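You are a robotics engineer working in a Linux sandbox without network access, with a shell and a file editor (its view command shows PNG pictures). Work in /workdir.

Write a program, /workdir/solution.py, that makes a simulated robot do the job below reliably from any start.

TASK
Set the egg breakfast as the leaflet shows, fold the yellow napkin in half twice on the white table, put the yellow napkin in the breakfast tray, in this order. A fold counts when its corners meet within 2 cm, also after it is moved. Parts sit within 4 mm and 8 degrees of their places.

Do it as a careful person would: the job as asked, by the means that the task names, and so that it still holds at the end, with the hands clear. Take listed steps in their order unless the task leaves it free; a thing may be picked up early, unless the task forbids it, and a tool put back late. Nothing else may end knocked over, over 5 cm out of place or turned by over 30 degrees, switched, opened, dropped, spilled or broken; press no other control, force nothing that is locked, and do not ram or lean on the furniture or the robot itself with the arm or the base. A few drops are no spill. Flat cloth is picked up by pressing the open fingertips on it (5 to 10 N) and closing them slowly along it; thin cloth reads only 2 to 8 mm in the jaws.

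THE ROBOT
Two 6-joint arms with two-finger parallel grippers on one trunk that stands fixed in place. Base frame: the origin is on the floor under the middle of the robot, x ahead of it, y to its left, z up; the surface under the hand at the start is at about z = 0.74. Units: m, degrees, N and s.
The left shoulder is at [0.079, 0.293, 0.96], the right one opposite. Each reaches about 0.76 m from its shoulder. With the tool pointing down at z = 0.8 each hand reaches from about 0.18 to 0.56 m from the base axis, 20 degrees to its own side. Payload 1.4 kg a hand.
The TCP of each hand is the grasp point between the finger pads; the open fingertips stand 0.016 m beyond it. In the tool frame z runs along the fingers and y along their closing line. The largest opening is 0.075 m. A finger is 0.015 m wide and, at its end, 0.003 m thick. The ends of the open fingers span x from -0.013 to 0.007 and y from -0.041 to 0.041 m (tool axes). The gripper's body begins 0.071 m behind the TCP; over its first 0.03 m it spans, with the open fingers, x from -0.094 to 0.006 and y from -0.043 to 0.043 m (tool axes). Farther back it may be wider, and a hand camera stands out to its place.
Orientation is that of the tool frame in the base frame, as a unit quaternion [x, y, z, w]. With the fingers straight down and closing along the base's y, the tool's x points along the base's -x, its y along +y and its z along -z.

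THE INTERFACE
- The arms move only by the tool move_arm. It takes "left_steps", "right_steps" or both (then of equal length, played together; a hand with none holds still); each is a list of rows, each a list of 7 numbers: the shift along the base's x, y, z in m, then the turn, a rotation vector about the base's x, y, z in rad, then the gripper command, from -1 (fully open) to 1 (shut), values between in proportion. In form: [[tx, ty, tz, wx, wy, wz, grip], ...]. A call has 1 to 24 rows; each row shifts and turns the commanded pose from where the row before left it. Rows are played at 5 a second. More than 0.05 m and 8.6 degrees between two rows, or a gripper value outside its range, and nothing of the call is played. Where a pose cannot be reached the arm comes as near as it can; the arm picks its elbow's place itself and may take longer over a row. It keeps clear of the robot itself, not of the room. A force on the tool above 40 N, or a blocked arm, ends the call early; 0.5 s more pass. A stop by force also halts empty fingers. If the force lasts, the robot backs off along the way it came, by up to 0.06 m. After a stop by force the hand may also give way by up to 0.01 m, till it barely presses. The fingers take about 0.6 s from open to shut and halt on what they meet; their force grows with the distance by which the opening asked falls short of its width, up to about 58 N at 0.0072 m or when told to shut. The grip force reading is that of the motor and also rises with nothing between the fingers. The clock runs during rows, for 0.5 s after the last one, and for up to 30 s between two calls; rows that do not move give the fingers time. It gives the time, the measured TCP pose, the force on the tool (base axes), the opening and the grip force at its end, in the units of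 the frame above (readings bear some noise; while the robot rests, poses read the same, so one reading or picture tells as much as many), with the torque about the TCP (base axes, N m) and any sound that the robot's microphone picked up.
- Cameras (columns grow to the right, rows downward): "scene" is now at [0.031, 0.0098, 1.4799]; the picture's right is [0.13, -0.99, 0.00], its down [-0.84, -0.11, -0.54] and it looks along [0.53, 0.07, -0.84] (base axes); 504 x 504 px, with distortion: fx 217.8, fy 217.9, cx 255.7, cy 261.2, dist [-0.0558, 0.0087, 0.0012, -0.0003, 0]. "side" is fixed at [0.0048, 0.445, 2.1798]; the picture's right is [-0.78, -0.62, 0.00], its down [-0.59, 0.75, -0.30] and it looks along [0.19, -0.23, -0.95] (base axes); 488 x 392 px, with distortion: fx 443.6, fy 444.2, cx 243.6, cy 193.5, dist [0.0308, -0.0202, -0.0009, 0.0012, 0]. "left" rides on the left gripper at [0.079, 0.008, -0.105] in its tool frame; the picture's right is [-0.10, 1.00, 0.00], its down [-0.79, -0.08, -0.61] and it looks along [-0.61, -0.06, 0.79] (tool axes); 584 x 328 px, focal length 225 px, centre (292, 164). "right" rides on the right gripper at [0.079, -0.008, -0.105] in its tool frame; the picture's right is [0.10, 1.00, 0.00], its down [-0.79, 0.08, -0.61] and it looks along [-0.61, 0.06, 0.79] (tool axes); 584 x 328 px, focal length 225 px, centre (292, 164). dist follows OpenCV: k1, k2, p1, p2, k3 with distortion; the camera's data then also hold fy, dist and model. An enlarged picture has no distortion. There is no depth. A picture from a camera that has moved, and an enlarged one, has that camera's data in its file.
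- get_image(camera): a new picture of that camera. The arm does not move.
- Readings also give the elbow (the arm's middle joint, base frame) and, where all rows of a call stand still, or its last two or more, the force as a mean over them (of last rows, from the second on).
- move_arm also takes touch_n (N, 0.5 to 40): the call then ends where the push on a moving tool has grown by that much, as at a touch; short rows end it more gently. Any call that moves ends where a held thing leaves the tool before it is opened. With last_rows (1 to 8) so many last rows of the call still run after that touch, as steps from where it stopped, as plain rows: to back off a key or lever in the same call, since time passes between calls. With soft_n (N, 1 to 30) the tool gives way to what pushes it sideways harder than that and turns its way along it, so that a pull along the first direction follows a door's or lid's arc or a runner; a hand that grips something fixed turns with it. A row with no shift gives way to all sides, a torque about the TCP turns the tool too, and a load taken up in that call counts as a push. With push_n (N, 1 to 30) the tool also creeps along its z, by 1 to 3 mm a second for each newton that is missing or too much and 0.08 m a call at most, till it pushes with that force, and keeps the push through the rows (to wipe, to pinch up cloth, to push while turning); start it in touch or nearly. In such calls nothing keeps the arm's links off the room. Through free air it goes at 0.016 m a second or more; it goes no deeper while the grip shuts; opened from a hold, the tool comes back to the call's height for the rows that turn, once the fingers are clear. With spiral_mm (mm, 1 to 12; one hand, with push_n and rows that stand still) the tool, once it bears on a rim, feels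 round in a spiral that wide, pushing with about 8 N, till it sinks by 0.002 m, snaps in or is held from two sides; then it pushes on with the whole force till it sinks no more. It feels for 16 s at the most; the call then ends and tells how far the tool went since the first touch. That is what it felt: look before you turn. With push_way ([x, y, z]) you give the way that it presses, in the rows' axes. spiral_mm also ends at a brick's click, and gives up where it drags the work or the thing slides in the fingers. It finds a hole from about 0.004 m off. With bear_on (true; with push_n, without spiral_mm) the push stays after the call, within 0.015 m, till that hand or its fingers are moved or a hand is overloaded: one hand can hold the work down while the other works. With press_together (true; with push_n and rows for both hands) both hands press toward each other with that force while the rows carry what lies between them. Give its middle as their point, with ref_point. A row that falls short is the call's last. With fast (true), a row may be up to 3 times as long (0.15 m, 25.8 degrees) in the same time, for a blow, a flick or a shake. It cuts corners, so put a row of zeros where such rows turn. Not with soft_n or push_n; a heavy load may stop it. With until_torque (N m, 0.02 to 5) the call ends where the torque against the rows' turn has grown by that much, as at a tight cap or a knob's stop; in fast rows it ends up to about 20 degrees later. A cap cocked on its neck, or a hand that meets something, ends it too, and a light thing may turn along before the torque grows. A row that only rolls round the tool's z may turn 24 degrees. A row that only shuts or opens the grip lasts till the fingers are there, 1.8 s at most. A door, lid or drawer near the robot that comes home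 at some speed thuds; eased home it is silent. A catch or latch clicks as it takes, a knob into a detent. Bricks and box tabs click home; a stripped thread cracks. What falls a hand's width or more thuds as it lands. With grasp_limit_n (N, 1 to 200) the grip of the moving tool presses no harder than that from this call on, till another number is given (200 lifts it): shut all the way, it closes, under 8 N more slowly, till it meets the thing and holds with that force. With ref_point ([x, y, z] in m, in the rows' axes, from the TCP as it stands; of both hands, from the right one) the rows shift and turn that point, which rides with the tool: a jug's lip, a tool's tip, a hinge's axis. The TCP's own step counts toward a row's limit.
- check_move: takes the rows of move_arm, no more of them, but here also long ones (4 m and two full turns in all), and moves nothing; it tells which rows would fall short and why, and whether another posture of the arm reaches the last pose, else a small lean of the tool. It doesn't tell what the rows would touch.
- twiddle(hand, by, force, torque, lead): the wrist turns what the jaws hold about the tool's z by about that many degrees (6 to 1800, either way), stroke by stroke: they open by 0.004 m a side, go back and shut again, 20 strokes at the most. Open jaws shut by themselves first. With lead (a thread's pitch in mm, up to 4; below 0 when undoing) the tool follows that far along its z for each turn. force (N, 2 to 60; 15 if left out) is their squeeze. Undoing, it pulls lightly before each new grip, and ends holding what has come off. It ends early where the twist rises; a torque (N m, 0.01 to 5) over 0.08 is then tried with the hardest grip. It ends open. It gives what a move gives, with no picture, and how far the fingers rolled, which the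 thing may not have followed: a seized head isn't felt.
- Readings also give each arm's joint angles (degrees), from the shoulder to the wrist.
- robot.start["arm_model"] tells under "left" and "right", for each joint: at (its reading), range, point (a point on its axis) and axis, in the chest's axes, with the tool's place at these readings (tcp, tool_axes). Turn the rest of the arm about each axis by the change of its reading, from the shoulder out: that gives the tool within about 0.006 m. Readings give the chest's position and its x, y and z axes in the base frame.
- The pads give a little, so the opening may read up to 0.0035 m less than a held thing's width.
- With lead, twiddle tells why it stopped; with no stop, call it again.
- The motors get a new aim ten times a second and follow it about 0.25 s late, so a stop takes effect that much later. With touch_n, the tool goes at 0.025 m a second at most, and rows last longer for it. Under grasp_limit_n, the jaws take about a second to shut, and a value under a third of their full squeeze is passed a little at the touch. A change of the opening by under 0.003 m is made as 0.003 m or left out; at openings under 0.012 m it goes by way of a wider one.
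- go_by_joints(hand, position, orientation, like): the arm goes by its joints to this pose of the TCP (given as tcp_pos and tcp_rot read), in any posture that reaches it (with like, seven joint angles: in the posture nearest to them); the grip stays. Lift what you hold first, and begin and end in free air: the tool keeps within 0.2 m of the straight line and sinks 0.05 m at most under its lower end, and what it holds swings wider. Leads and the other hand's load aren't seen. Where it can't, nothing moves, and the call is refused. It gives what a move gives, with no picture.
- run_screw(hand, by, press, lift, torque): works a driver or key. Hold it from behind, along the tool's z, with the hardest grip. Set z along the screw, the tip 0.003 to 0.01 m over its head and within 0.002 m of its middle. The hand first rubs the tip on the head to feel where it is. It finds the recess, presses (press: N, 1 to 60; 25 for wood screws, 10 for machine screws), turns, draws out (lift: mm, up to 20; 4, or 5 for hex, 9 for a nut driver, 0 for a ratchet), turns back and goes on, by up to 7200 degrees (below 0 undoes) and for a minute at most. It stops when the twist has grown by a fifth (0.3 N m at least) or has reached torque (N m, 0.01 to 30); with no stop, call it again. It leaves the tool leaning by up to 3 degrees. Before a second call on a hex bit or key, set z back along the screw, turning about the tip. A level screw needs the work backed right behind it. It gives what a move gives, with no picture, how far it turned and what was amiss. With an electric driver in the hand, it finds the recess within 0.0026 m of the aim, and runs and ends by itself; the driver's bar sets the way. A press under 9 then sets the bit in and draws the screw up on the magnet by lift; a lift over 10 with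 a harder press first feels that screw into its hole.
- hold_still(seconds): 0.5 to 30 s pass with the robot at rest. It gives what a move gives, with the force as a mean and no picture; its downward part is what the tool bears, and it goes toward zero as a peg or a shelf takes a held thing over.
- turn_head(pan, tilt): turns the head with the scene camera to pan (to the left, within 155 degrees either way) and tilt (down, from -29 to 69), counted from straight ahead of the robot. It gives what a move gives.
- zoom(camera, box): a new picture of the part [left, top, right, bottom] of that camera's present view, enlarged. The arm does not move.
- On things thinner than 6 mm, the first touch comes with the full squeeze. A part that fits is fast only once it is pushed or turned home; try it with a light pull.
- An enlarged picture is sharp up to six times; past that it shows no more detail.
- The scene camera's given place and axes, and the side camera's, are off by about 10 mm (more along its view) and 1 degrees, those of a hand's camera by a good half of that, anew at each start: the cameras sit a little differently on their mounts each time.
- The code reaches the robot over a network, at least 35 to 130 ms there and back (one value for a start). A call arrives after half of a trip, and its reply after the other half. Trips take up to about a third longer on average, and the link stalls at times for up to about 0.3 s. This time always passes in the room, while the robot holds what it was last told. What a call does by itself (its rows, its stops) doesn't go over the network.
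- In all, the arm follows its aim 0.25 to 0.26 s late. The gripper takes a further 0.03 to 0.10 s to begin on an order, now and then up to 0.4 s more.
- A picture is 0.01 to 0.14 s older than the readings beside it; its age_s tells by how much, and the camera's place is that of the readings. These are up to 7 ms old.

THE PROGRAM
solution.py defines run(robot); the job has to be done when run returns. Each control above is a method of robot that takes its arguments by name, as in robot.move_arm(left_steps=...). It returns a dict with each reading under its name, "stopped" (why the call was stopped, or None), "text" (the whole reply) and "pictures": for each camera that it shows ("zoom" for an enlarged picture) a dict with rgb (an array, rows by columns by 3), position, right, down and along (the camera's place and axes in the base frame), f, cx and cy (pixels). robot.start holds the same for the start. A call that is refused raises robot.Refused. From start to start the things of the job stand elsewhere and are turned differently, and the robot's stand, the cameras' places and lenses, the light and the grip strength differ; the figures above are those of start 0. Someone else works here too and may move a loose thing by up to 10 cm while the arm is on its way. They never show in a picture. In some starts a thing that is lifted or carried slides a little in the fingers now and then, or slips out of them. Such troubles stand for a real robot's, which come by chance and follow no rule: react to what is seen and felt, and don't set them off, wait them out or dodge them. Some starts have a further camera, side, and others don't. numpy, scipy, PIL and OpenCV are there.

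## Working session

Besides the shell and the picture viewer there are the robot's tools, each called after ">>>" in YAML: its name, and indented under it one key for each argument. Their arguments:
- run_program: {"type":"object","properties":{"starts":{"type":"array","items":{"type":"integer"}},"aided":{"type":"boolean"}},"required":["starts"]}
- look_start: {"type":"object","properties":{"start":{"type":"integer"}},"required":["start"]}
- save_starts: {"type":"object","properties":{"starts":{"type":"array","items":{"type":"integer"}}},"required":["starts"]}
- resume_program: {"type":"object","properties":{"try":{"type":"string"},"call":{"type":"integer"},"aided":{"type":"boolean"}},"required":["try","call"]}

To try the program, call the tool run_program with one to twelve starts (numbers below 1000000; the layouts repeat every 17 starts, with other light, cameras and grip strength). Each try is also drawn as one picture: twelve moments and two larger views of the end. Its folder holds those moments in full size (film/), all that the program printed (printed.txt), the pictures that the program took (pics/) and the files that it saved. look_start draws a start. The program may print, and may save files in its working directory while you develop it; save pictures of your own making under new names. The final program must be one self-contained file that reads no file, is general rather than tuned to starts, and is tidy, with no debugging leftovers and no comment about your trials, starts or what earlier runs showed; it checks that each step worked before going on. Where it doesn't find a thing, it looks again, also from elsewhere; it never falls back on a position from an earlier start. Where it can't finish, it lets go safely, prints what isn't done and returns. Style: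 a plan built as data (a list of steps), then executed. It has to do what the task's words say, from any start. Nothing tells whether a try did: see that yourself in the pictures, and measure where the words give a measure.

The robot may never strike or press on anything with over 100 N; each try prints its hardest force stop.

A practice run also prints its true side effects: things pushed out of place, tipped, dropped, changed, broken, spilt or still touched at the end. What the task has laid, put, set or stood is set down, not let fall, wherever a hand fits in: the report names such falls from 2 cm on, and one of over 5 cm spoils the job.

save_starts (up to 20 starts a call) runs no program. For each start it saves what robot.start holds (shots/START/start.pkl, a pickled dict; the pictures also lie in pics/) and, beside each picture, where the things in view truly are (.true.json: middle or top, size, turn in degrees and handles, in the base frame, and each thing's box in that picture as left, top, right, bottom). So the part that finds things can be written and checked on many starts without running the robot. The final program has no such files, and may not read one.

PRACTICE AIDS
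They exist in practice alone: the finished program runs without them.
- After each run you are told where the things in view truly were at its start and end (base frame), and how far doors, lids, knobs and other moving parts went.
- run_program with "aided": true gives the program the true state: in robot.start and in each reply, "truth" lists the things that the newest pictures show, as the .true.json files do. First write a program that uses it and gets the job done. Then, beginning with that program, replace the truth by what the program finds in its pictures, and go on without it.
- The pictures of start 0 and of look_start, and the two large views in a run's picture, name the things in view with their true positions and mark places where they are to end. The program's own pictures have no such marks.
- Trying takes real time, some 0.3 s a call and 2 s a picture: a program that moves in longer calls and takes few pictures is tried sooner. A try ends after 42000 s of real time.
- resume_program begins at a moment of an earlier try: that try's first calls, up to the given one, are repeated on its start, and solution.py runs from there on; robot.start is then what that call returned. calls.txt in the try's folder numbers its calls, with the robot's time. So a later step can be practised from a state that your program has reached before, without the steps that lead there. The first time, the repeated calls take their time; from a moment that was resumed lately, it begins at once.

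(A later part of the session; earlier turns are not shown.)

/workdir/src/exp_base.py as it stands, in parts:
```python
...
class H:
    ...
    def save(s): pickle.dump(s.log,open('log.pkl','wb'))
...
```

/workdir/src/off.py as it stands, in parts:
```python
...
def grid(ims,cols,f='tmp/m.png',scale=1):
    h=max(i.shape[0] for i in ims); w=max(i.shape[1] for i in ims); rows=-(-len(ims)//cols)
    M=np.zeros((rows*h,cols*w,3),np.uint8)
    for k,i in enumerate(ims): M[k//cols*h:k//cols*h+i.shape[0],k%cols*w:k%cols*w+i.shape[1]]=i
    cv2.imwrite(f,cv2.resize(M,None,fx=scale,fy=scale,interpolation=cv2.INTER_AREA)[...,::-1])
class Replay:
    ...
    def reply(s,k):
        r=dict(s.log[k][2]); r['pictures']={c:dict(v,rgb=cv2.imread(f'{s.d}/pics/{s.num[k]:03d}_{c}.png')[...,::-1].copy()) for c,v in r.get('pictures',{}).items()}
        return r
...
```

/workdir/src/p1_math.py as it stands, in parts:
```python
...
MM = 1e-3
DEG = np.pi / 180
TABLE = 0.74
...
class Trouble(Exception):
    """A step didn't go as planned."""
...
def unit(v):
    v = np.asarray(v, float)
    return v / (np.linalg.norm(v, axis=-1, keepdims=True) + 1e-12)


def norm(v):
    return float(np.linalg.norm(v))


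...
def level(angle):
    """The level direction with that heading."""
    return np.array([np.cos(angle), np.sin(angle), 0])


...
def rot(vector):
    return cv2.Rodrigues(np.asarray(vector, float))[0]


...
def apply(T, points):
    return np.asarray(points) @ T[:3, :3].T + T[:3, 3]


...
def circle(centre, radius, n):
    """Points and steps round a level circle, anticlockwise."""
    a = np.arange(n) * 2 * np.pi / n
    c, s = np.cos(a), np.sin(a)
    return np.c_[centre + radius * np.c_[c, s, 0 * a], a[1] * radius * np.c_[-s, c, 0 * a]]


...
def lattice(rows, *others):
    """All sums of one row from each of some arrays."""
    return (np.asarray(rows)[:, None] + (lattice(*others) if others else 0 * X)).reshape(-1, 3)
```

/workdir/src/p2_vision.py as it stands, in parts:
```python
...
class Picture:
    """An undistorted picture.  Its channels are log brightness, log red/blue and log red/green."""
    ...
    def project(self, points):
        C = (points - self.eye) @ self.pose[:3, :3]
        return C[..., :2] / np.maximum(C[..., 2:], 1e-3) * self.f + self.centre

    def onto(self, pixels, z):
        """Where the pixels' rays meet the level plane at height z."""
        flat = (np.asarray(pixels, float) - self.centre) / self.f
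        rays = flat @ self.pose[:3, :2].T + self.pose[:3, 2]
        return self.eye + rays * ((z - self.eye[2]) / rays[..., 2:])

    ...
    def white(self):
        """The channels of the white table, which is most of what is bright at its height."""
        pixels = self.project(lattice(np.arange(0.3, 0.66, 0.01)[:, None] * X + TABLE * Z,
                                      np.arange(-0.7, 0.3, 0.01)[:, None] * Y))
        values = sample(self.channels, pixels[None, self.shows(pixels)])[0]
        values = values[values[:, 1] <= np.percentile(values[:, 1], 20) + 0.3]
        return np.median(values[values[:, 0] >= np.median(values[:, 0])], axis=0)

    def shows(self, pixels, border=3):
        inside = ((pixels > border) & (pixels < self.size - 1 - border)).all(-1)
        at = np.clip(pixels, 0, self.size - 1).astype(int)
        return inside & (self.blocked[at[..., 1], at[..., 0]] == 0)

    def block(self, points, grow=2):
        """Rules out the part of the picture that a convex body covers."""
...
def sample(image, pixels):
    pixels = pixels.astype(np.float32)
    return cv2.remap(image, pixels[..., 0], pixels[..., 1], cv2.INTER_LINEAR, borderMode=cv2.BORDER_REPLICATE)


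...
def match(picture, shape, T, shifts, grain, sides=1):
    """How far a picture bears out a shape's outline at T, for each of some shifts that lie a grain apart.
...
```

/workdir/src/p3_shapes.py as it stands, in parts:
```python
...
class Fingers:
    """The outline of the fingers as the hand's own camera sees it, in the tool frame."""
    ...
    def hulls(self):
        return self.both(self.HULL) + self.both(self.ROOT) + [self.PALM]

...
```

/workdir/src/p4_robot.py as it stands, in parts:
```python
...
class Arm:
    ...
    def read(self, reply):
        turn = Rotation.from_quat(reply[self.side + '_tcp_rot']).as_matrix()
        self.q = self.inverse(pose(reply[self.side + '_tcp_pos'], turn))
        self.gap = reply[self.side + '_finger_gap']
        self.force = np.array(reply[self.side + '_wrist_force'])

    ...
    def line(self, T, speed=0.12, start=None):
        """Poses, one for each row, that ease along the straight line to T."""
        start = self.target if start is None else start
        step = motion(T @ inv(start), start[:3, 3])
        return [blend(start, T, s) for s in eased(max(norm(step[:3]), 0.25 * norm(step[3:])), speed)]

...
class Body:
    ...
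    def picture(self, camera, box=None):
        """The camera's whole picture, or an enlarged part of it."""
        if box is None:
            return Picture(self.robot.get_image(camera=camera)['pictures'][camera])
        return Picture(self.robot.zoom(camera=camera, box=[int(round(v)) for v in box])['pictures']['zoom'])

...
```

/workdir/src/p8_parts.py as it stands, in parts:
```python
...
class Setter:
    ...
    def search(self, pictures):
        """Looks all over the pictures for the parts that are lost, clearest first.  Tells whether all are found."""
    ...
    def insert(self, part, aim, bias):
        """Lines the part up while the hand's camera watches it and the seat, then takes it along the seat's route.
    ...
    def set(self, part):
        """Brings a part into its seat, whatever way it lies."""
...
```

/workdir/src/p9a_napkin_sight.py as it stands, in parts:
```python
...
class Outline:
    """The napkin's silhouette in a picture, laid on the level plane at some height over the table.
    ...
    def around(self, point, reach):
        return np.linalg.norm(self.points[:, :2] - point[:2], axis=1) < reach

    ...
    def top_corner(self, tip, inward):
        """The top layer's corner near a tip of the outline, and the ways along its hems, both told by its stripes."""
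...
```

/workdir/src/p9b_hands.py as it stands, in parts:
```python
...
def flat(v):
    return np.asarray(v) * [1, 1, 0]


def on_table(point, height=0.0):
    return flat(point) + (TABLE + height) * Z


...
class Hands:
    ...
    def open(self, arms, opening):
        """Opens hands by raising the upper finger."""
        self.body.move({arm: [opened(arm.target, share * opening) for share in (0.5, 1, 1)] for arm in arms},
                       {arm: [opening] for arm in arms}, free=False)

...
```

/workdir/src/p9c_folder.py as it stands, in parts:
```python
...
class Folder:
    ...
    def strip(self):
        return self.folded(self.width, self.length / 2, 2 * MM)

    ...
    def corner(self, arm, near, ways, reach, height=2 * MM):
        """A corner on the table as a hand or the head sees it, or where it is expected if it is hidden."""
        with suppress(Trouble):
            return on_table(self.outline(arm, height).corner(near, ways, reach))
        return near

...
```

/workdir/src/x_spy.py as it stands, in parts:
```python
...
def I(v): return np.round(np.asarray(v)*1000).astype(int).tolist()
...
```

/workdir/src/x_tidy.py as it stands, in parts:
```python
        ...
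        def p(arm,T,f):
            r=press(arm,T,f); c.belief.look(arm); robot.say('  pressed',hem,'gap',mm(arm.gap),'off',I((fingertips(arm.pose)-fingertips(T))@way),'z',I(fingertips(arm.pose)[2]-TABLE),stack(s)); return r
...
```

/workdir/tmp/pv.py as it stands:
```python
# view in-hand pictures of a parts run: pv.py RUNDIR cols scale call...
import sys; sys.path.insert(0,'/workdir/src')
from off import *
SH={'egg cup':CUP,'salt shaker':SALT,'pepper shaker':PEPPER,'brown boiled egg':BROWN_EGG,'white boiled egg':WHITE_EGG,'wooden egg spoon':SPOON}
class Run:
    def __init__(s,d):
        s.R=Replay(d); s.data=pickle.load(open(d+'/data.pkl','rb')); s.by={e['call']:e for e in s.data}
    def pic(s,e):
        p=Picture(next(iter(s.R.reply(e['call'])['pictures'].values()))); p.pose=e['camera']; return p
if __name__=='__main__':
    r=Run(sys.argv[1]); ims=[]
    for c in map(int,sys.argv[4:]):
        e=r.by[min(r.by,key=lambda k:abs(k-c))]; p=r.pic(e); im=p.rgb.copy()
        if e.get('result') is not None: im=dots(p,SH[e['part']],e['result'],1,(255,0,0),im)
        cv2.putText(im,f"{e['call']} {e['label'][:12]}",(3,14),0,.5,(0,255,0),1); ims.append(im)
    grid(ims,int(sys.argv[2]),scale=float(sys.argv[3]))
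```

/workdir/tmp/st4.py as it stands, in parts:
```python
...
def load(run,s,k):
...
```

```bash
cd /workdir && cat src/off.py | head -80; grep -n "whites" src/p*.py | head; grep -n "def is_yellow" -A6 src/p2_vision.py; grep -n "class Picture" -A75 src/p2_vision.py
```

```text
# offline helpers
import glob, json, pickle, sys, time
exec(''.join(open(f).read() for f in sorted(glob.glob('/workdir/src/p[0-9]*.py'))))
np.set_printoptions(precision=2,suppress=True,linewidth=220,legacy='1.25')
def loadd(f):
    d=json.load(open(f.replace('.png','.json'))); d['rgb']=cv2.imread(f)[...,::-1].copy(); return d
def load(f): return Picture(loadd(f))
def draw(p,P,col=(255,0,255),k=1,im=None):
    im=cv2.resize(p.rgb,None,fx=k,fy=k,interpolation=cv2.INTER_CUBIC) if im is None else im
    P=P[p.depth(P)>0.01]
    for u in (p.project(P)+.5)*k-.5:
        if 0<=u[0]<im.shape[1]-2 and 0<=u[1]<im.shape[0]-2: x,y=int(u[0]+.5),int(u[1]+.5); im[y:y+2,x:x+2]=col
    return im
def overlay(p,shape,T,col=(255,0,255),k=1,im=None):
    return draw(p,apply(T,np.vstack([e for e,_ in shape.edges(apply(inv(T),p.eye),p.f)])[:,:3]),col,k,im)
def grid(ims,cols,f='tmp/m.png',scale=1):
    h=max(i.shape[0] for i in ims); w=max(i.shape[1] for i in ims); rows=-(-len(ims)//cols)
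    M=np.zeros((rows*h,cols*w,3),np.uint8)
    for k,i in enumerate(ims): M[k//cols*h:k//cols*h+i.shape[0],k%cols*w:k%cols*w+i.shape[1]]=i
    cv2.imwrite(f,cv2.resize(M,None,fx=scale,fy=scale,interpolation=cv2.INTER_AREA)[...,::-1])
class Replay:
    """Plays back a run's replies."""
    class Refused(Exception): pass
    class End(BaseException): pass
    def __init__(s,d,strict=False):
        s.d=d; s.log=pickle.load(open(d+'/log.pkl','rb')); s.k=0; s.strict=strict
        files=sorted(glob.glob(d+'/pics/*.png')); nums=sorted({int(f.split('/')[-1].split('_')[0]) for f in files})
        ks=[k for k,l in enumerate(s.log) if l[2].get('pictures')]
        s.num=dict(zip(ks,nums)) if len(ks)==len(nums) else dict(zip(ks[::-1],nums[::-1])); s.start=s.reply(0)
    def reply(s,k):
        r=dict(s.log[k][2]); r['pictures']={c:dict(v,rgb=cv2.imread(f'{s.d}/pics/{s.num[k]:03d}_{c}.png')[...,::-1].copy()) for c,v in r.get('pictures',{}).items()}
        return r
    def __getattr__(s,name):
        def call(**k):
            s.k+=1
            if s.k>=len(s.log) or s.log[s.k][0]!=name: raise Replay.End(f'replay ends at {s.k}: {name}')
            return s.reply(s.k)
        return call
def mkpic(o):
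    c=o['cam']; p=Picture(dict(rgb=o['rgb'],position=c[:3,3],right=c[:3,0],down=c[:3,1],along=c[:3,2],f=o['f'],cx=o['c'][0]+.5,cy=o['c'][1]+.5)); p.blocked=o['blocked']; return p
def dots(p,shape,T,k,col=(0,255,255),im=None):
    im=cv2.resize(p.rgb,None,fx=k,fy=k,interpolation=cv2.INTER_CUBIC) if im is None else im
    P=apply(T,np.vstack([e for e,_ in shape.edges(apply(inv(T),p.eye),p.f)])[:,:3]); u=p.project(P); u=u[p.shows(u)&(p.depth(P)>.01)]
    for x,y in ((u+.5)*k-.5+.5).astype(int): im[y,x]=col
    return im
def measure(p,T,edges,det,width=1.5):
    """measured offsets along normals, for shape fitting"""
    P=apply(T,edges[:,:3]); u=p.project(P); seen=p.shows(u)&(p.depth(P)>.02)
    E=Edges(p,T,edges,det,int(2.5*width+2))
    if not E.count: return None
    off=np.zeros(E.count)
    for _ in range(4):
        w=E.strength*np.exp(-.5*((E.offsets-off[:,None])/width)**2); tot=w.sum(1); off=w@E.offsets/(tot+1e-12)
    return seen,E.pixels+off[:,None]*E.normal,E.normal,E.share*tot/(tot+1)/(1+(off/width)**2)
def shapefit(views,model,th,sd,widths=(3,2,1.5,1.2,1.2),psd=(.02,.05)):
    """views: list of [pictures, T]; model(th,eye,ref)->list of (edges,detector) with a fixed count for given ref"""
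    th=np.array(th,float); th0=th.copy(); sd=np.array(sd,float); n=len(th)
    for width in widths:
        N=np.diag(1/sd**2); g=(th0-th)/sd**2; keep=[]; ss=sw=0
        for v in views:
            pics,T=v[:2]; Js=[];rs=[];ws=[]; piv=T[:3,3]
            for p in pics:
                eye=apply(inv(T),p.eye); base=model(th,eye,th); pert=[model(th+1e-2*e,eye,th) for e in np.eye(n)]
                for k,(ed,det) in enumerate(base):
                    if len(ed)==0: continue
                    m=measure(p,T,ed,det,width)
                    if m is None: continue
                    seen,u,nn,w=m; f=lambda P:((p.project(P[seen])-u)*nn).sum(1); P=apply(T,ed[:,:3]); r=f(P)
                    J=[(f(apply(nudge(1e-5*e,piv),P))-r)/1e-5 for e in np.eye(6)]+[(f(apply(T,q[k][0][:,:3]))-r)/1e-2 for q in pert]
                    Js.append(np.array(J).T); rs.append(r); ws.append(w)
            if not Js: continue
            J=np.vstack(Js); r=np.concatenate(rs); w=np.concatenate(ws)/.5**2; ss+=(w*r*r).sum(); sw+=w.sum()
            A=J.T@(J*w[:,None]); b=-J.T@(w*r); A[:6,:6]+=np.linalg.inv(v[2] if len(v)>2 else spread(*psd))
            Ai=np.linalg.inv(A[:6,:6]); N+=A[6:,6:]-A[6:,:6]@Ai@A[:6,6:]; g+=b[6:]-A[6:,:6]@Ai@b[:6]; keep.append((v,Ai,A[:6,6:],b[:6]))
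        d=np.linalg.solve(N,g); th+=d
        for v,Ai,B,b in keep: v[1]=nudge(Ai@(b-B@d),v[1][:3,3])@v[1]
    print('rms px',round(np.sqrt(ss/sw),3),'\n th',th,'\n sd',np.sqrt(np.diag(np.linalg.inv(N))))
    return th
src/p7_cell.py:32:        self.backdrop, self.whites = Thing(Backdrop(), None), {}
src/p7_cell.py:88:            self.whites['scene'], guess = whole.white(), tray_guess(whole)
src/p7_cell.py:127:            self.whites.setdefault(arm.side, picture.white())
src/p8_parts.py:131:            white = self.cell.whites['scene'] if picture is self.views[0] else picture.white()
src/p9c_folder.py:56:            return Outline(self.belief.look(arm, around), self.cell.whites[arm.side], height)
src/p9c_folder.py:62:        return Outline(picture, self.cell.whites['scene'], height)
src/p9c_folder.py:230:        start, white = on_table(corners[2] + 0.02 * X - 0.02 * Y), self.cell.whites['scene']
133:def is_yellow(tint):
134-    return tint[..., 1] - tint[..., 2] - 2 * np.maximum(redness(tint), 0) > 0.38
135-
136-
137-def is_wood(tint):
138-    return (tint[..., 1] > 0.3) & ~is_yellow(tint)
139-
4:class Picture:
5-    """An undistorted picture.  Its channels are log brightness, log red/blue and log red/green."""
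6-
7-    def __init__(self, data):
8-        self.rgb = data['rgb']
9-        self.size = np.array(self.rgb.shape[1::-1])
10-        self.pose = self.placed(data)
11-        self.f, self.centre = data['f'], np.array([data['cx'], data['cy']]) - 0.5
12-        log = np.log(cv2.GaussianBlur(self.rgb.astype(np.float32), (0, 0), 0.7) + 12)
13-        self.channels = np.dstack([log.mean(2), log[..., 0] - log[..., 2], log[..., 0] - log[..., 1]])
14-        self.blocked, self.blurred = np.zeros(self.rgb.shape[:2], np.uint8), {}
15-
16-    @staticmethod
17-    def placed(data):
18-        """The camera's pose as the robot gives it."""
19-        axes = np.array([data['right'], data['down'], data['along']]).T
20-        return pose(data['position'], Rotation.from_matrix(axes).as_matrix())
21-
22-    def copy(self):
23-        other = copy.copy(self)
24-        other.blocked = self.blocked.copy()
25-        return other
26-
27-    @property
28-    def eye(self):
29-        return self.pose[:3, 3]
30-
31-    def depth(self, points):
32-        return (points - self.eye) @ self.pose[:3, 2]
33-
34-    def project(self, points):
35-        C = (points - self.eye) @ self.pose[:3, :3]
36-        return C[..., :2] / np.maximum(C[..., 2:], 1e-3) * self.f + self.centre
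37-
38-    def onto(self, pixels, z):
39-        """Where the pixels' rays meet the level plane at height z."""
40-        flat = (np.asarray(pixels, float) - self.centre) / self.f
41-        rays = flat @ self.pose[:3, :2].T + self.pose[:3, 2]
42-        return self.eye + rays * ((z - self.eye[2]) / rays[..., 2:])
43-
44-    def scale(self, point):
45-        """Pixels to the metre at a point."""
46-        return self.f / max(float(self.depth(point)), 0.08)
47-
48-    def slopes(self, blur):
49-        """The steps of the channels to the right and downwards, at a scale of so many pixels."""
50-        blur = 0.8 * 1.4 ** round(np.log(max(blur / 0.8, 1)) / np.log(1.4))
51-        if blur not in self.blurred:
52-            smooth = cv2.GaussianBlur(self.channels, (0, 0), np.sqrt(blur ** 2 - 0.49))
53-            self.blurred[blur] = [np.gradient(smooth, axis=axis) * np.float32(blur / 0.8) for axis in (1, 0)]
54-        return self.blurred[blur]
55-
56-    def white(self):
57-        """The channels of the white table, which is most of what is bright at its height."""
58-        pixels = self.project(lattice(np.arange(0.3, 0.66, 0.01)[:, None] * X + TABLE * Z,
59-                                      np.arange(-0.7, 0.3, 0.01)[:, None] * Y))
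60-        values = sample(self.channels, pixels[None, self.shows(pixels)])[0]
61-        values = values[values[:, 1] <= np.percentile(values[:, 1], 20) + 0.3]
62-        return np.median(values[values[:, 0] >= np.median(values[:, 0])], axis=0)
63-
64-    def shows(self, pixels, border=3):
65-        inside = ((pixels > border) & (pixels < self.size - 1 - border)).all(-1)
66-        at = np.clip(pixels, 0, self.size - 1).astype(int)
67-        return inside & (self.blocked[at[..., 1], at[..., 0]] == 0)
68-
69-    def block(self, points, grow=2):
70-        """Rules out the part of the picture that a convex body covers."""
71-        points = points[self.depth(points) > 0.01]
72-        if len(points) > 2:
73-            hull = cv2.convexHull(np.clip(self.project(points), -3e4, 3e4).astype(np.int32))
74-            cv2.fillConvexPoly(self.blocked, hull, 1)
75-            cv2.polylines(self.blocked, [hull], True, 1, 2 * int(grow) + 1)
76-
77-
78-def sample(image, pixels):
79-    pixels = pixels.astype(np.float32)
```

```bash
cd /workdir && cat > tmp/td.py <<'E'
# dataset of tidy looks
import sys,re; sys.path.insert(0,'/workdir/tmp')
from pv import *
def collect(runs):
    out=[]
    for d in sorted(sum([glob.glob(f'/workdir/runs/{r}_start*') for r in runs],[])):
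        try: R=Run(d); lines=open(d+'/log.txt').read().split('\n')
        except Exception as e: print(d,e); continue
        whites={}
        for k,l in enumerate(R.R.log):
            if l[0]=='get_image' and l[1]['camera'] in('left','right') and l[1]['camera'] not in whites:
                pass
        side=None
        for l in lines:
            m=re.match(r'\[(\d+) .*?\] (.*)',l)
            if not m: continue
            c,t=int(m[1]),m[2]
            if t.startswith('TIDY'): side=t.split()[1]; order=[int(x) for x in re.search(r'K(\d+)',t)[1]]
            if t.strip().startswith('short') or t.startswith('TROUBLE short'):
                if c not in R.by: continue
                e=R.by[c]; p=R.pic(e)
                out.append(dict(run=d.split('/')[-1],call=c,side=side,order=order,rgb=p.rgb,cam=p.pose,f=p.f,c=p.centre,K=e['K'],text=t.strip(),arms=e['arms'],gaps=e['gaps'],left=e['left']))
    return out
if __name__=='__main__':
    D=collect(['038','039','040']); print(len(D)); pickle.dump(D,open('/workdir/tmp/td.pkl','wb'))
E
python3 tmp/td.py; grep -n "def look" -A28 src/p5_belief.py; sed -n 115,135p src/p7_cell.py
```

```text
333
70:    def look(self, arm=None, around=None):
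71-        """A picture with its true pose: the whole view, or one enlarged to hold the points `around`."""
72-        name = arm.side if arm else 'scene'
73-        lens, camera = self.body.lenses[name], self.camera(arm, self.x)
74-        picture = self.body.picture(name, None if around is None else frame(lens, apply(inv(camera), around)))
75-        picture.pose = camera
76-        if arm:
77-            for hull in Fingers(arm.gap).hulls():
78-                picture.block(apply(arm.pose, hull), 3 * picture.f / lens['f'])
79-        return picture
80-
81-    def observe(self, camera, relative, slack, fitted, least):
82-        """Learns from a good fit of a shape whose pose in the camera's frame is relative(x)."""
83-        T = camera @ relative(self.x)
84-        steps = 1e-5 * np.eye(len(self.x))
85-        H = np.array([motion(camera @ relative(self.x + step) @ inv(T), T[:3, 3]) for step in steps]).T / 1e-5
86-        S = H @ self.P @ H.T + slack
87-        fit = fitted(T, S)
88-        if fit.support < least or fit.count < 20 or fit.strain > 60:
89-            return None
90-        self.update(H, S, fit.x, np.linalg.inv(fit.information / 4 + np.linalg.inv(S)))
91-        return fit
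92-
93-    def see_tray(self, arm, pictures, within, load=(), search=False, least=0.3, hint=None):
94-        """Learns from the tray's edges, which lie `within` some distance of where they should, or have to be searched for.
95-
96-        A hint is a pose at which the tray has been seen in these pictures.
97-        """
98-        def fitted(T, doubt):
                return T
        return None

    def calibrate(self, arm):
        """Learns the errors of an arm and of its camera from three good views of the tray."""
        belief, good = self.belief, 0
        for view in self.VIEWS:
            T = self.tray_view(arm, *view)
            if T is None or good == 3:
                continue
            self.travel({arm: T})
            picture = belief.look(arm)
            self.whites.setdefault(arm.side, picture.white())
            belief.see_fingers(arm, picture)
            if not good and belief.see_tray(arm, [picture], 40 * MM, search=True, least=0.5):
                picture.pose = belief.camera(arm, belief.x)
            good += belief.see_tray(arm, [picture], 15 * MM, search=True, least=0.5) is not None
        self.park(arm)
        if not good:
            raise Trouble(f"the {arm.side} hand's camera cannot make out the tray")
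        return good
```

```bash
cd /workdir && python3 - <<'E'
import re
s=open('tmp/td.py').read()
s=s.replace("""            if l[0]=='get_image' and l[1]['camera'] in('left','right') and l[1]['camera'] not in whites:
                pass""","""            if l[0]=='get_image' and l[1]['camera'] in('left','right') and l[1]['camera'] not in whites:
                whites[l[1]['camera']]=Picture(next(iter(R.R.reply(k)['pictures'].values()))).white()""")
s=s.replace("side=side,order","white=whites[side],side=side,order")
s=s.replace("if t.startswith('TIDY'):","if 'FOLD 1' in t or 'IN tray' in t: pass\n            if t.startswith('TIDY'): first_=True; hdr=t\n            if t.startswith('TIDY'):")
s=s.replace("text=t.strip(),","text=t.strip(),first=first_,").replace("if __name__","""def mk(o):
    c=o['cam']; p=Picture(dict(rgb=o['rgb'],position=c[:3,3],right=c[:3,0],down=c[:3,1],along=c[:3,2],f=o['f'],cx=o['c'][0]+.5,cy=o['c'][1]+.5)); k=int(o['side']=='right')
    for hull in Fingers(o['gaps'][k]).hulls(): p.block(apply(o['arms'][k],hull),3)
    return p
if __name__""")
s=s.replace("left=e['left']))","left=e['left'])); first_=False")
open('tmp/td.py','w').write(s)
E
python3 tmp/td.py
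cat > tmp/td2.py <<'E'
import sys; sys.path.insert(0,'/workdir/tmp')
from td import *
D=pickle.load(open('/workdir/tmp/td.pkl','rb'))
def geom(o):
    K=o['K']; od=o['order']; P=K[od]; floor=0.
    if len(od)==2:
        left=unit(flat(K[1]+K[2]-K[0]-K[3])); ahead=np.cross(left,Z); inward=unit(ahead-left) if od[0]==1 else unit(ahead+left)
    else:
        inward=None
    return P,inward
def patch(p,tip,inward,z,k=5,half=(-25,75)):
    ws=[rot(a*DEG*Z)@inward for a in (45,-45)]; st=np.arange(half[0],half[1],1/k)*MM
    pts=lattice(on_table(tip,z)+st[:,None]*ws[0],st[:,None]*ws[1]).reshape(len(st),len(st),3); im=sample(p.rgb,p.project(pts))
    to=lambda Q:np.array([((Q-tip)@ws[1]/MM-half[0])*k,((Q-tip)@ws[0]/MM-half[0])*k]).T.astype(int)
    return np.ascontiguousarray(im),to
if __name__=='__main__':
    ims=[]
    for a in sys.argv[1:]:
        r,c=a.split(':'); o=next(o for o in D if o['run'].endswith(r) and o['call']==int(c)); P,inward=geom(o); p=mk(o); O=Outline(p,o['white'],2*MM)
        tip=O.corner(on_table(P.mean(0)),[rot(t*DEG*Z)@-inward for t in (45,-45)],.04)
        im,to=patch(p,tip,inward,2*MM,4)
        for q in to(O.points[O.around(tip,.1)]): cv2.circle(im,tuple(map(int,q)),1,(255,0,0),-1)
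        for Q,col in zip(P,((0,0,255),(0,255,0))): cv2.circle(im,tuple(map(int,to(p.onto(p.project(Q),TABLE+2*MM)))),4,col,1)
        try:
            co,ways=O.top_corner(tip,inward)
            for w in ways: cv2.line(im,tuple(map(int,to(co))),tuple(map(int,to(co+.06*w))),(255,0,255),1)
        except Trouble: pass
        cv2.putText(im,a+' '+o['text'][:16],(3,14),0,.5,(0,0,0),1); ims.append(im); 
        raw=cv2.resize(p.rgb,None,fx=400/584,fy=400/584,interpolation=cv2.INTER_AREA); ims.append(raw) if False else None
    grid(ims,4)
E
python3 tmp/td2.py 040_start317:109 040_start329:117 040_start331:109 040_start326:129 040_start319:107 040_start320:131 040_start324:130 040_start316:112 040_start316:120 040_start322:111 040_start320:147 040_start329:162
```

```text
333
```

View /workdir/tmp/m.png

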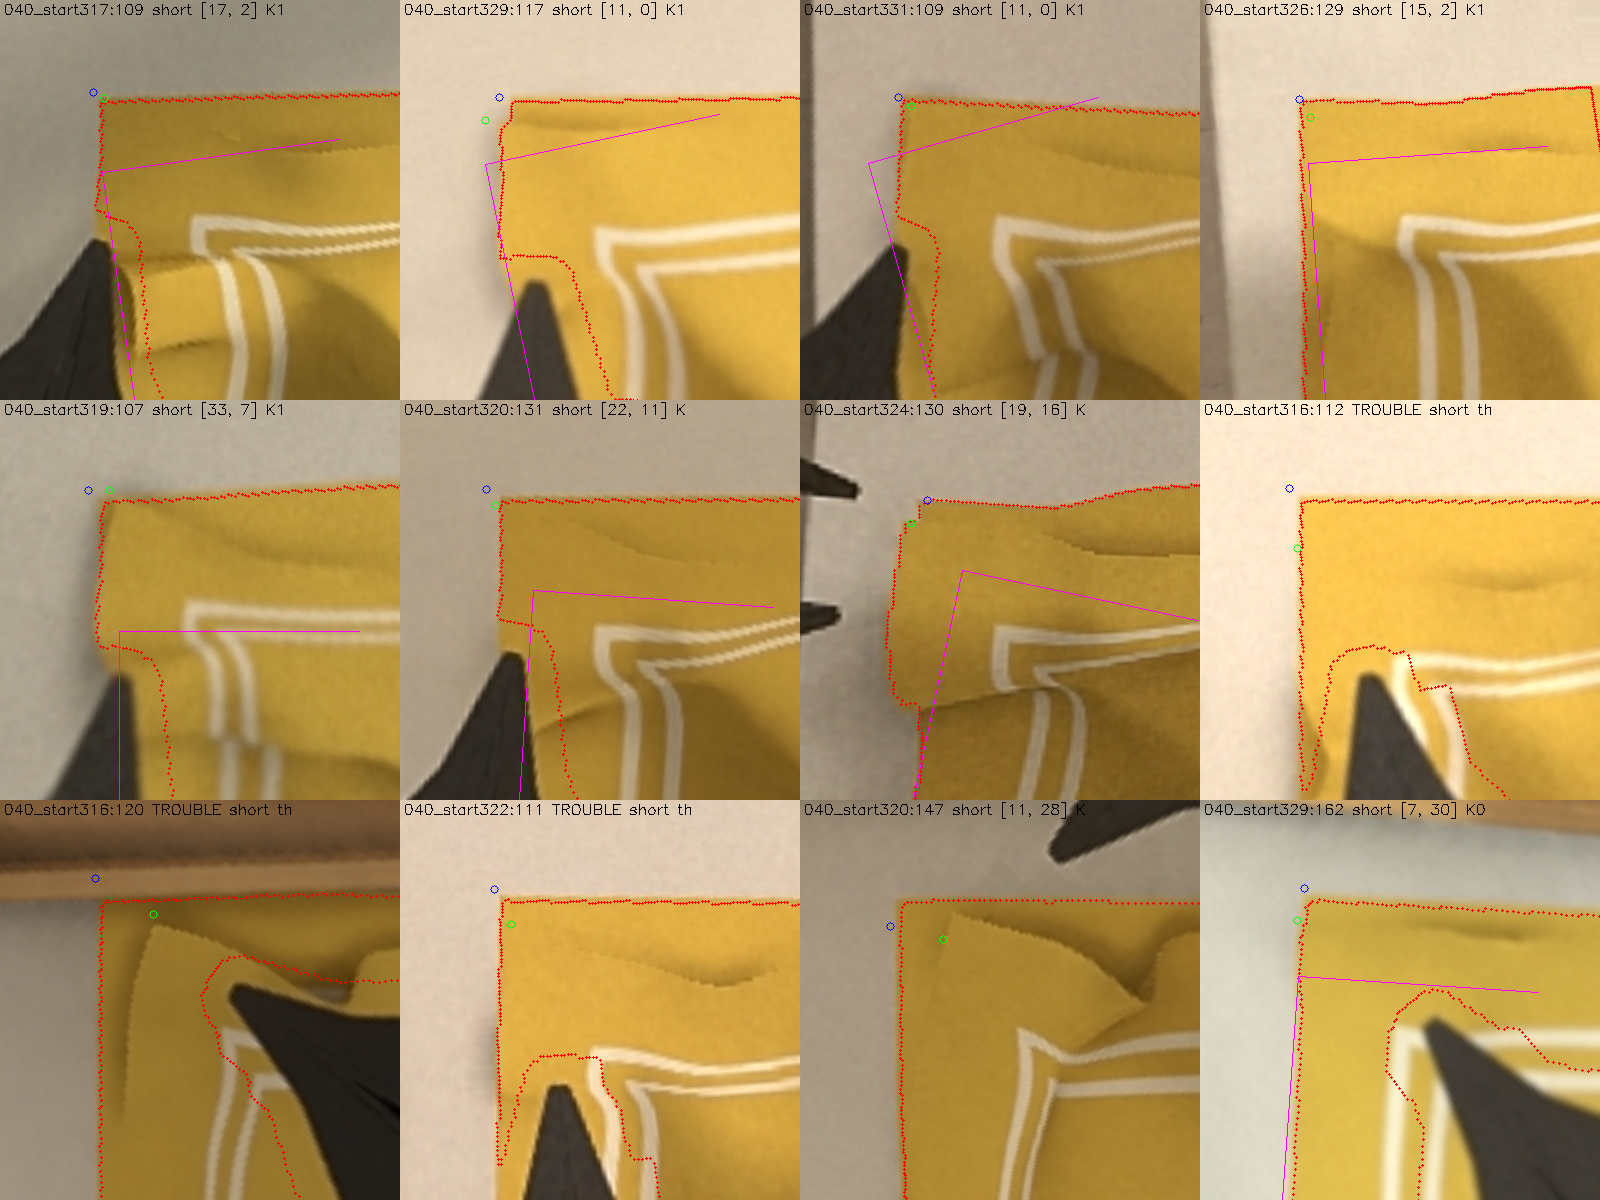

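```bash
cd /workdir && cat src/p9b_hands.py
```

```text
# ---------------------------------------------------------------- moves for handling cloth

END = np.array([1, 0, 16]) * MM
END_CORNERS = np.array([[6, 0, 16], [-5, 0, 16], [-13, 0, 8]]) * MM


def flat(v):
    return np.asarray(v) * [1, 1, 0]


def on_table(point, height=0.0):
    return flat(point) + (TABLE + height) * Z


def fingertips(T):
    return apply(T, END)


def slanted(yaw, pitch, roll=-90):
    """A tool rotation that points to a heading and that far below level, by default with one finger over the other (degrees)."""
    return pointing(yaw * DEG, (90 - pitch) * DEG) @ rot(roll * DEG * Z)


def opened(T, opening):
    """The pose in which the lower finger stays where it is at T when the shut hand opens."""
    return shifted(T, np.sign(T[2, 1]) * T[:3, 1] * opening / 2)


def leading(T, gap, normal):
    """The fingertips' corner that first meets a face with this normal; at an upright face, that of the lower finger."""
    corners = lattice(END_CORNERS, np.outer([gap / 2, gap / 2 + 3 * MM, -gap / 2, -gap / 2 - 3 * MM], Y))
    if normal[2] == 0:
        corners = corners[apply(T, corners)[:, 2] < fingertips(T)[2]]
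    return corners[(apply(T, corners) @ normal).argmin()]


def against(T, gap, normal, offset):
    """The pose, shifted along the normal, in which the fingertips just meet the plane with that normal and offset."""
    return shifted(T, (offset - apply(T, leading(T, gap, normal)) @ normal) * normal)


def through(keys, speed):
    """For each arm a path that eases its fingertips through its key poses, in step with the other's."""
    tips = {arm: [T @ pose(END) for T in poses] for arm, poses in keys.items()}
    lengths = np.max([[max(norm((B - A)[:3, 3]), 0.14 * norm(rotvec(B @ inv(A)))) for A, B in zip(poses, poses[1:])]
                      for poses in tips.values()], axis=0)
    marks = np.r_[0, np.cumsum(lengths + 1e-6)]
    places = np.interp(eased(marks[-1], speed) * marks[-1], marks, np.arange(len(marks))) * (1 - 1e-9)
    return {arm: [blend(poses[int(u)], poses[int(u) + 1], u % 1) @ pose(-END) for u in places] for arm, poses in tips.items()}


class Hands:
    """Moves of the fingertips, in which the wrists give way as far as reach and room demand."""
    TURNS = np.array([v for v in lattice(*(np.outer([0, 1, -1], axis) for axis in (X, Y, Z))) if 0 < np.abs(v).sum() < 3])

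    def __init__(self, cell):
        self.cell, self.body = cell, cell.body

    def crowding(self, arm, T, opening=4 * MM, others=(), room=8 * MM):
        """The cost of a pose for coming near the joints' limits, the robot's body, the things or the other arm."""
        lacks = [(7 * DEG - arm.margin(T)) / (1.5 * DEG), (12 * MM - arm.guard(T)) / (3 * MM),
                 (room - self.cell.clearance(arm, T, opening, touching=True)) / (2 * MM),
                 (42 * MM - self.cell.apart({**dict(others), arm: T}, opening)) / (8 * MM)]
        return (np.maximum(lacks, 0) ** 2).sum()

    def posture(self, arm, point, wish, leeway=(15, 15, 15), also=(), start=None, **needs):
        """The pose with the fingertips at a point that keeps nearest to a wished rotation.

        The leeway is in degrees about the tool's axes.  The pose has to be possible `also` when shifted by some offsets.
        """
        def cost(x):
            T = held_at(point, wish @ rot(x), END)
            return ((x / np.radians(leeway)) ** 2).sum() + sum(self.crowding(arm, shifted(T, by), **needs) for by in (0, *also))

        starts = [np.zeros(3)] + ([] if start is None else [rotvec(wish.T @ start[:3, :3])])
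        best, x = min(((cost(x), x) for x in starts), key=first)
        turns, step = unit(self.TURNS), 12 * DEG
        while step > DEG and best > 0:
            for k, turn in enumerate(turns):
                value = cost(x + step * turn)
                if value < best - 1e-3:
                    best, x, turns = value, x + step * turn, np.roll(turns, -k, 0)
                    break
            else:
                step /= 2
        return held_at(point, wish @ rot(x), END)

    def glide(self, keys, speed, rest=0, opening=4 * MM):
        """Takes fingertips through keys, each of which gives some arms a point, a wished rotation and its leeway."""
        poses = {arm: [arm.target] for arm in keys[0]}
        for key in keys:
            for arm, wanted in key.items():
                latest = {other: path[-1] for other, path in poses.items()}
                poses[arm].append(self.posture(arm, *wanted, start=latest[arm], others=latest, opening=opening))
        if self.body.move(through(poses, speed), rest=rest, free=False)['stopped']:
            raise Trouble('a hand has met something')

    def draw(self, ways, speed=0.05):
        """Takes each of some hands through offsets from where it is, without turning it."""
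        keys = [{arm: (fingertips(arm.target) + by, arm.target[:3, :3]) for arm, by in zip(ways, offsets)}
                for offsets in zip(*ways.values())]
        self.glide(keys, speed, opening=max(arm.opening for arm in ways))

    def open(self, arms, opening):
        """Opens hands by raising the upper finger."""
        self.body.move({arm: [opened(arm.target, share * opening) for share in (0.5, 1, 1)] for arm in arms},
                       {arm: [opening] for arm in arms}, free=False)

    def touch(self, arm, T, normal, offset, force=5, margin=0.0):
        """Feels, near the pose T and from a margin before it, for a face of the table.  Returns the tool's spot that meets it."""
        T, push, share = against(T, arm.opening, normal, offset), -force * normal, 0
        for depth in np.arange(MM - margin, 20 * MM, 8 * MM):
            path = arm.line(shifted(T, -depth * normal), 0.035)
            shares = [share] * len(path) + ([1, 1] if share else [0.33, 0.66, 1, 1, 1])
            self.body.move({arm: path}, rest=len(shares) - len(path), free=False, pushes=np.outer(shares, push))
            unhindered, share = arm.true(arm.goal + arm.give(arm.goal, push), arm.errors), 1
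            if (fingertips(arm.pose) - fingertips(unhindered)) @ normal > 4.5 * MM:
                return leading(arm.pose, arm.opening, normal)
        raise Trouble('the table is not to be felt')

    def probe(self, arm, point, wish, leeway):
        """Feels for the top at a point, in about the wished posture.  Returns the tool's spot and the motor angles at the touch."""
        T = self.posture(arm, point, wish, leeway, [0.07 * Z], room=14 * MM)
        self.cell.travel({arm: shifted(T, 0.07 * Z)}, {arm: 0})
        self.body.move({arm: arm.line(shifted(T, 0.03 * Z), 0.07)}, rest=1)
        touched = self.touch(arm, T, Z, point[2], 4, 12 * MM), arm.q
        self.body.move({arm: arm.line(shifted(T, 0.07 * Z), 0.07, arm.pose)}, free=False)
        return touched

    def press(self, arm, T, force):
        """Lowers the fingertips from above a pose until they press on what lies there.  Returns the tool's spot that does."""
        low = shifted(T, 0.025 * Z)
        self.body.move({arm: arm.line(low, 0.07)}, rest=1)
        self.body.settle({arm: low}, 1.5 * MM, 2)
        return self.touch(arm, T, Z, fingertips(T)[2], force)

    def rise(self, arm):
        self.body.move({arm: arm.line(shifted(arm.pose, 0.06 * Z), 0.06, arm.pose)}, free=False)

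    def stroke(self, arm, keys, force):
        """Presses the shut fingertips on cloth and slides them through key poses.  Returns how far they have gone."""
        height = fingertips(keys[0])[2]
        self.cell.travel({arm: shifted(keys[0], 0.065 * Z)}, {arm: 0})
        self.cell.belief.feel(arm, self.press(arm, keys[0], 5), Z, height)
        start = fingertips(arm.pose)
        path = [against(shifted(T, start - fingertips(keys[0])), 0, Z, height) for T in through({arm: keys}, 0.06)[arm]]
        steps = flat(np.diff([start, *map(fingertips, path)], axis=0))
        pushes = force * (0.25 * steps / np.maximum(np.linalg.norm(steps, axis=1, keepdims=True), MM) - Z)
        self.body.move({arm: path}, rest=2, free=False, pushes=pushes)
        end = fingertips(arm.pose)
        top = self.posture(arm, end + 0.055 * Z, keys[-1][:3, :3])
        self.body.move({arm: [held_at(end + 0.055 * share * Z, blend(keys[-1], top, share ** 2)[:3, :3], END)
                              for share in (0.02, 0.08, 0.2, 0.45, 0.8, 1)]}, free=False)
        return flat(end - start)

    def drag(self, arm, points, wish, leeway, force):
        """Draws cloth along with the shut fingers, through points on its top.  Returns how far they have gone."""
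        needs = dict(also=[0.06 * Z + 0.012 * unit(flat(points[-1] - arm.base))], room=12 * MM)
        start = self.posture(arm, points[0], wish, leeway, **needs)
        end = self.posture(arm, points[-1], start[:3, :3], **needs)
        start = self.posture(arm, points[0], end[:3, :3], **needs)
        points = [*points[:-1], points[-1] + 2 * MM * unit(points[-1] - points[-2])]
        keys = [held_at(point, blend(start, end, k / (len(points) - 1))[:3, :3], END) for k, point in enumerate(points)]
        return self.stroke(arm, keys, force)

    def wheel(self, arm, point, pivot, angle):
        """Turns cloth about a pivot, with the shut fingers pressed on a point of its top and turning along."""
        shares, options = np.linspace(0, 1, 7), []
        points = [np.minimum(pivot + rot(share * angle * Z) @ (point - pivot), [2, self.cell.left - 0.03, 2]) for share in shares]
        for swing in (0, 15, -15, 30):
            middle = heading(points[3] - arm.base) + swing * DEG
            keys = [self.posture(arm, point, pointing(middle + (share - 0.5) * angle), (8, 25, 1), [0.05 * Z], room=12 * MM)
                    for point, share in zip(points, shares)]
            options.append((sum(self.crowding(arm, T, room=12 * MM) + 3 * (1 + T[2, 2]) for T in keys), keys))
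            if options[-1][0] < 2:
                break
        self.stroke(arm, min(options, key=first)[1], 4.5)
```

```bash
cd /workdir && cat > tmp/td3.py <<'E'
import sys; sys.path.insert(0,'/workdir/tmp')
from td2 import *
def prep(o):
    K=o['K']; od=o['order']; P=K[od]; p=mk(o); z=2*MM
    if len(od)==2: P,inward=geom(o)
    elif len(od)==4:
        z=max(P[:,2].min()-TABLE,0)+2*MM; z=8*MM if z>6*MM else 2*MM
        O=Outline(p,o['white'],z); m=O.around(P.mean(0),.09)&O.open
        pts=O.points[m]; v=flat(pts-P.mean(0)); v=v[np.linalg.norm(v,axis=1)>.04]; a=np.angle(np.mean(np.exp(4j*np.arctan2(v[:,1],v[:,0]))))/4
        c=[level(a+np.pi/4+k*np.pi/2) for k in range(4)]; inward=max(c,key=lambda w:(v/np.linalg.norm(v,axis=1)[:,None]).mean(0)@w)
    else: return None
    O=Outline(p,o['white'],z); tip=O.corner(on_table(P.mean(0)),[rot(t*DEG*Z)@-inward for t in (45,-45)],.045)
    return O,tip,inward,P,z
if __name__=='__main__':
    out=[]
    for o in D:
        try: r=prep(o)
        except Exception as e: r=None
        if r is not None: out.append((o,r))
    print(len(out),sum(len(o['order'])==4 for o,_ in out)); pickle.dump([(dict(o),r[1:]) for o,r in out],open('tmp/td3.pkl','wb'))
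E
python3 tmp/td3.py
```

```text
325 63
```

```bash
cd /workdir && cat > tmp/td4.py <<'E'
import sys; sys.path.insert(0,'/workdir/tmp')
from td2 import *
S=pickle.load(open('tmp/td3.pkl','rb'))
def elbow(self,tip,inward,arm=13,blur=4,thr=.5,dbg=None):
    ways=np.array([rot(side*DEG*Z)@inward for side in (45,-45)]); steps=np.arange(0,80)*MM
    points=lattice(tip+steps[:,None]*ways[0],steps[:,None]*ways[1]).reshape(len(steps),-1,3); pixels=self.picture.project(points)
    pale=sample(self.picture.channels,pixels)@[0,-1,1]; shows=self.picture.shows(pixels)
    inside=np.zeros(self.picture.blocked.shape,np.uint8); cv2.fillPoly(inside,[ (self.pixels+.5).astype(np.int32)],1)
    inside=cv2.erode((sample(inside.astype(np.float32),pixels)>.5).astype(np.uint8),np.ones((9,9)))>0
    ridge=cv2.morphologyEx(pale.astype(np.float32),cv2.MORPH_TOPHAT,np.ones((9,9)))*inside*shows
    level_=np.percentile(ridge,97); mask=ridge>max(.5*level_,.1)
    if dbg is not None: dbg.append((ridge,mask))
    n,lab,st,_=cv2.connectedComponentsWithStats(mask.astype(np.uint8)); mask=(st[:,4]>35)[lab]&mask
    if not mask.any(): raise Trouble('none')
    i,j=np.nonzero(mask); k=(i+j).argmin(); near=(i+j)<(i+j)[k]+7
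    a,b=i[near].min(),j[near].min()
    if not shows[max(a-3,0):a+4,max(b-3,0):b+4].all(): raise Trouble('hidden')
    return points[a,b]-24.6*MM*ways.sum(0),ways
if __name__=='__main__':
    rows=[]
    for o,(tip,inward,P,z) in S:
        O=Outline(mk(o),o['white'],z); ws=np.array([rot(a*DEG*Z)@inward for a in (45,-45)])
        top=P[-1]; tr=[]
        true=(P[-1]-P[:-1])@ws.T; true=np.maximum(true.max(0),0)
        def lack(fn):
            try: c,w=fn()
            except Trouble: return [np.nan]*2
            return (c-tip)@ws.T
        rows.append(np.r_[true,lack(lambda:O.top_corner(tip,inward)),lack(lambda:elbow(O,tip,inward)),len(o['order']),o['order'][0]])
    R=np.array(rows); R[:,:6]*=1000; np.save('tmp/td4.npy',R)
    for name,m in (('left',R[:,7]==1),('right',(R[:,7]==0)&(R[:,6]==2)),('packet',R[:,6]==4)):
        for lab,c in (('old',2),('new',4)):
            e=np.maximum(R[m,c:c+2],0)-R[m,:2]; ok=np.isfinite(e[:,0]); e=e[ok]
            print(name,lab,m.sum(),'miss',(~ok).sum(),'median',np.median(e,0),'mad',np.median(abs(e-np.median(e,0)),0)*1.48,'>6',(abs(e)>6).sum(0),'>10',(abs(e)>10).sum(0))
E
python3 tmp/td4.py
```

```text
left old 150 miss 8 median [ 7.89 -0.92] mad [5.92 4.26] >6 [88 33] >10 [58  8]
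left new 150 miss 0 median [ 0.  -2.3] mad [3.55 3.33] >6 [16 24] >10 [3 0]
right old 112 miss 7 median [-0.16  0.  ] mad [3.47 3.03] >6 [17 12] >10 [ 5 10]
right new 112 miss 2 median [-0.26 -1.97] mad [4.15 3.67] >6 [12 27] >10 [4 5]
packet old 63 miss 0 median [-4.77  0.  ] mad [3.41 2.72] >6 [20 12] >10 [8 1]
packet new 63 miss 0 median [-4.33  0.  ] mad [5.48 4.61] >6 [26 18] >10 [15  4]
```

```bash
cd /workdir && cat > tmp/td5.py <<'E'
import sys; sys.path.insert(0,'/workdir/tmp')
from td4 import *
R=np.load('tmp/td4.npy'); e=np.abs(np.maximum(R[:,4:6],0)-R[:,:2]).max(1); e[~np.isfinite(e)]=99
ims=[]; seen=set()
for k in np.argsort(-e):
    o,(tip,inward,P,z)=S[k]; key=(o['run'],tuple(o['order']))
    if key in seen: continue
    seen.add(key); p=mk(o); O=Outline(p,o['white'],z); im,to=patch(p,tip,inward,z,3,(-20,80))
    for Q,col in zip(P[::-1],((0,255,0),(0,255,255),(0,0,255),(0,0,255))): cv2.circle(im,tuple(map(int,to(p.onto(p.project(Q),TABLE+z)))),4,col,1)
    try:
        co,ways=elbow(O,tip,inward)
        for w in ways: cv2.line(im,tuple(map(int,to(co))),tuple(map(int,to(co+.03*w))),(255,0,255),1)
    except Trouble: pass
    cv2.putText(im,f"{o['run'][1:3]}:{o['run'][9:]}:{o['call']} {R[k,:2].round().astype(int)} {R[k,4:6].round()} z{I(P[-1,2]-TABLE)}" if 0 else f"{o['run'][1:3]}:{o['run'][9:]}:{o['call']} t{R[k,:2].round().astype(int)} m{R[k,4:6].round()} z{(P[-1,2]-TABLE)*1000:.0f}",(3,14),0,.42,(0,0,0),1); ims.append(im)
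    if len(ims)==20: break
grid(ims,5)
E
python3 tmp/td5.py
```

```text
(no output)
```

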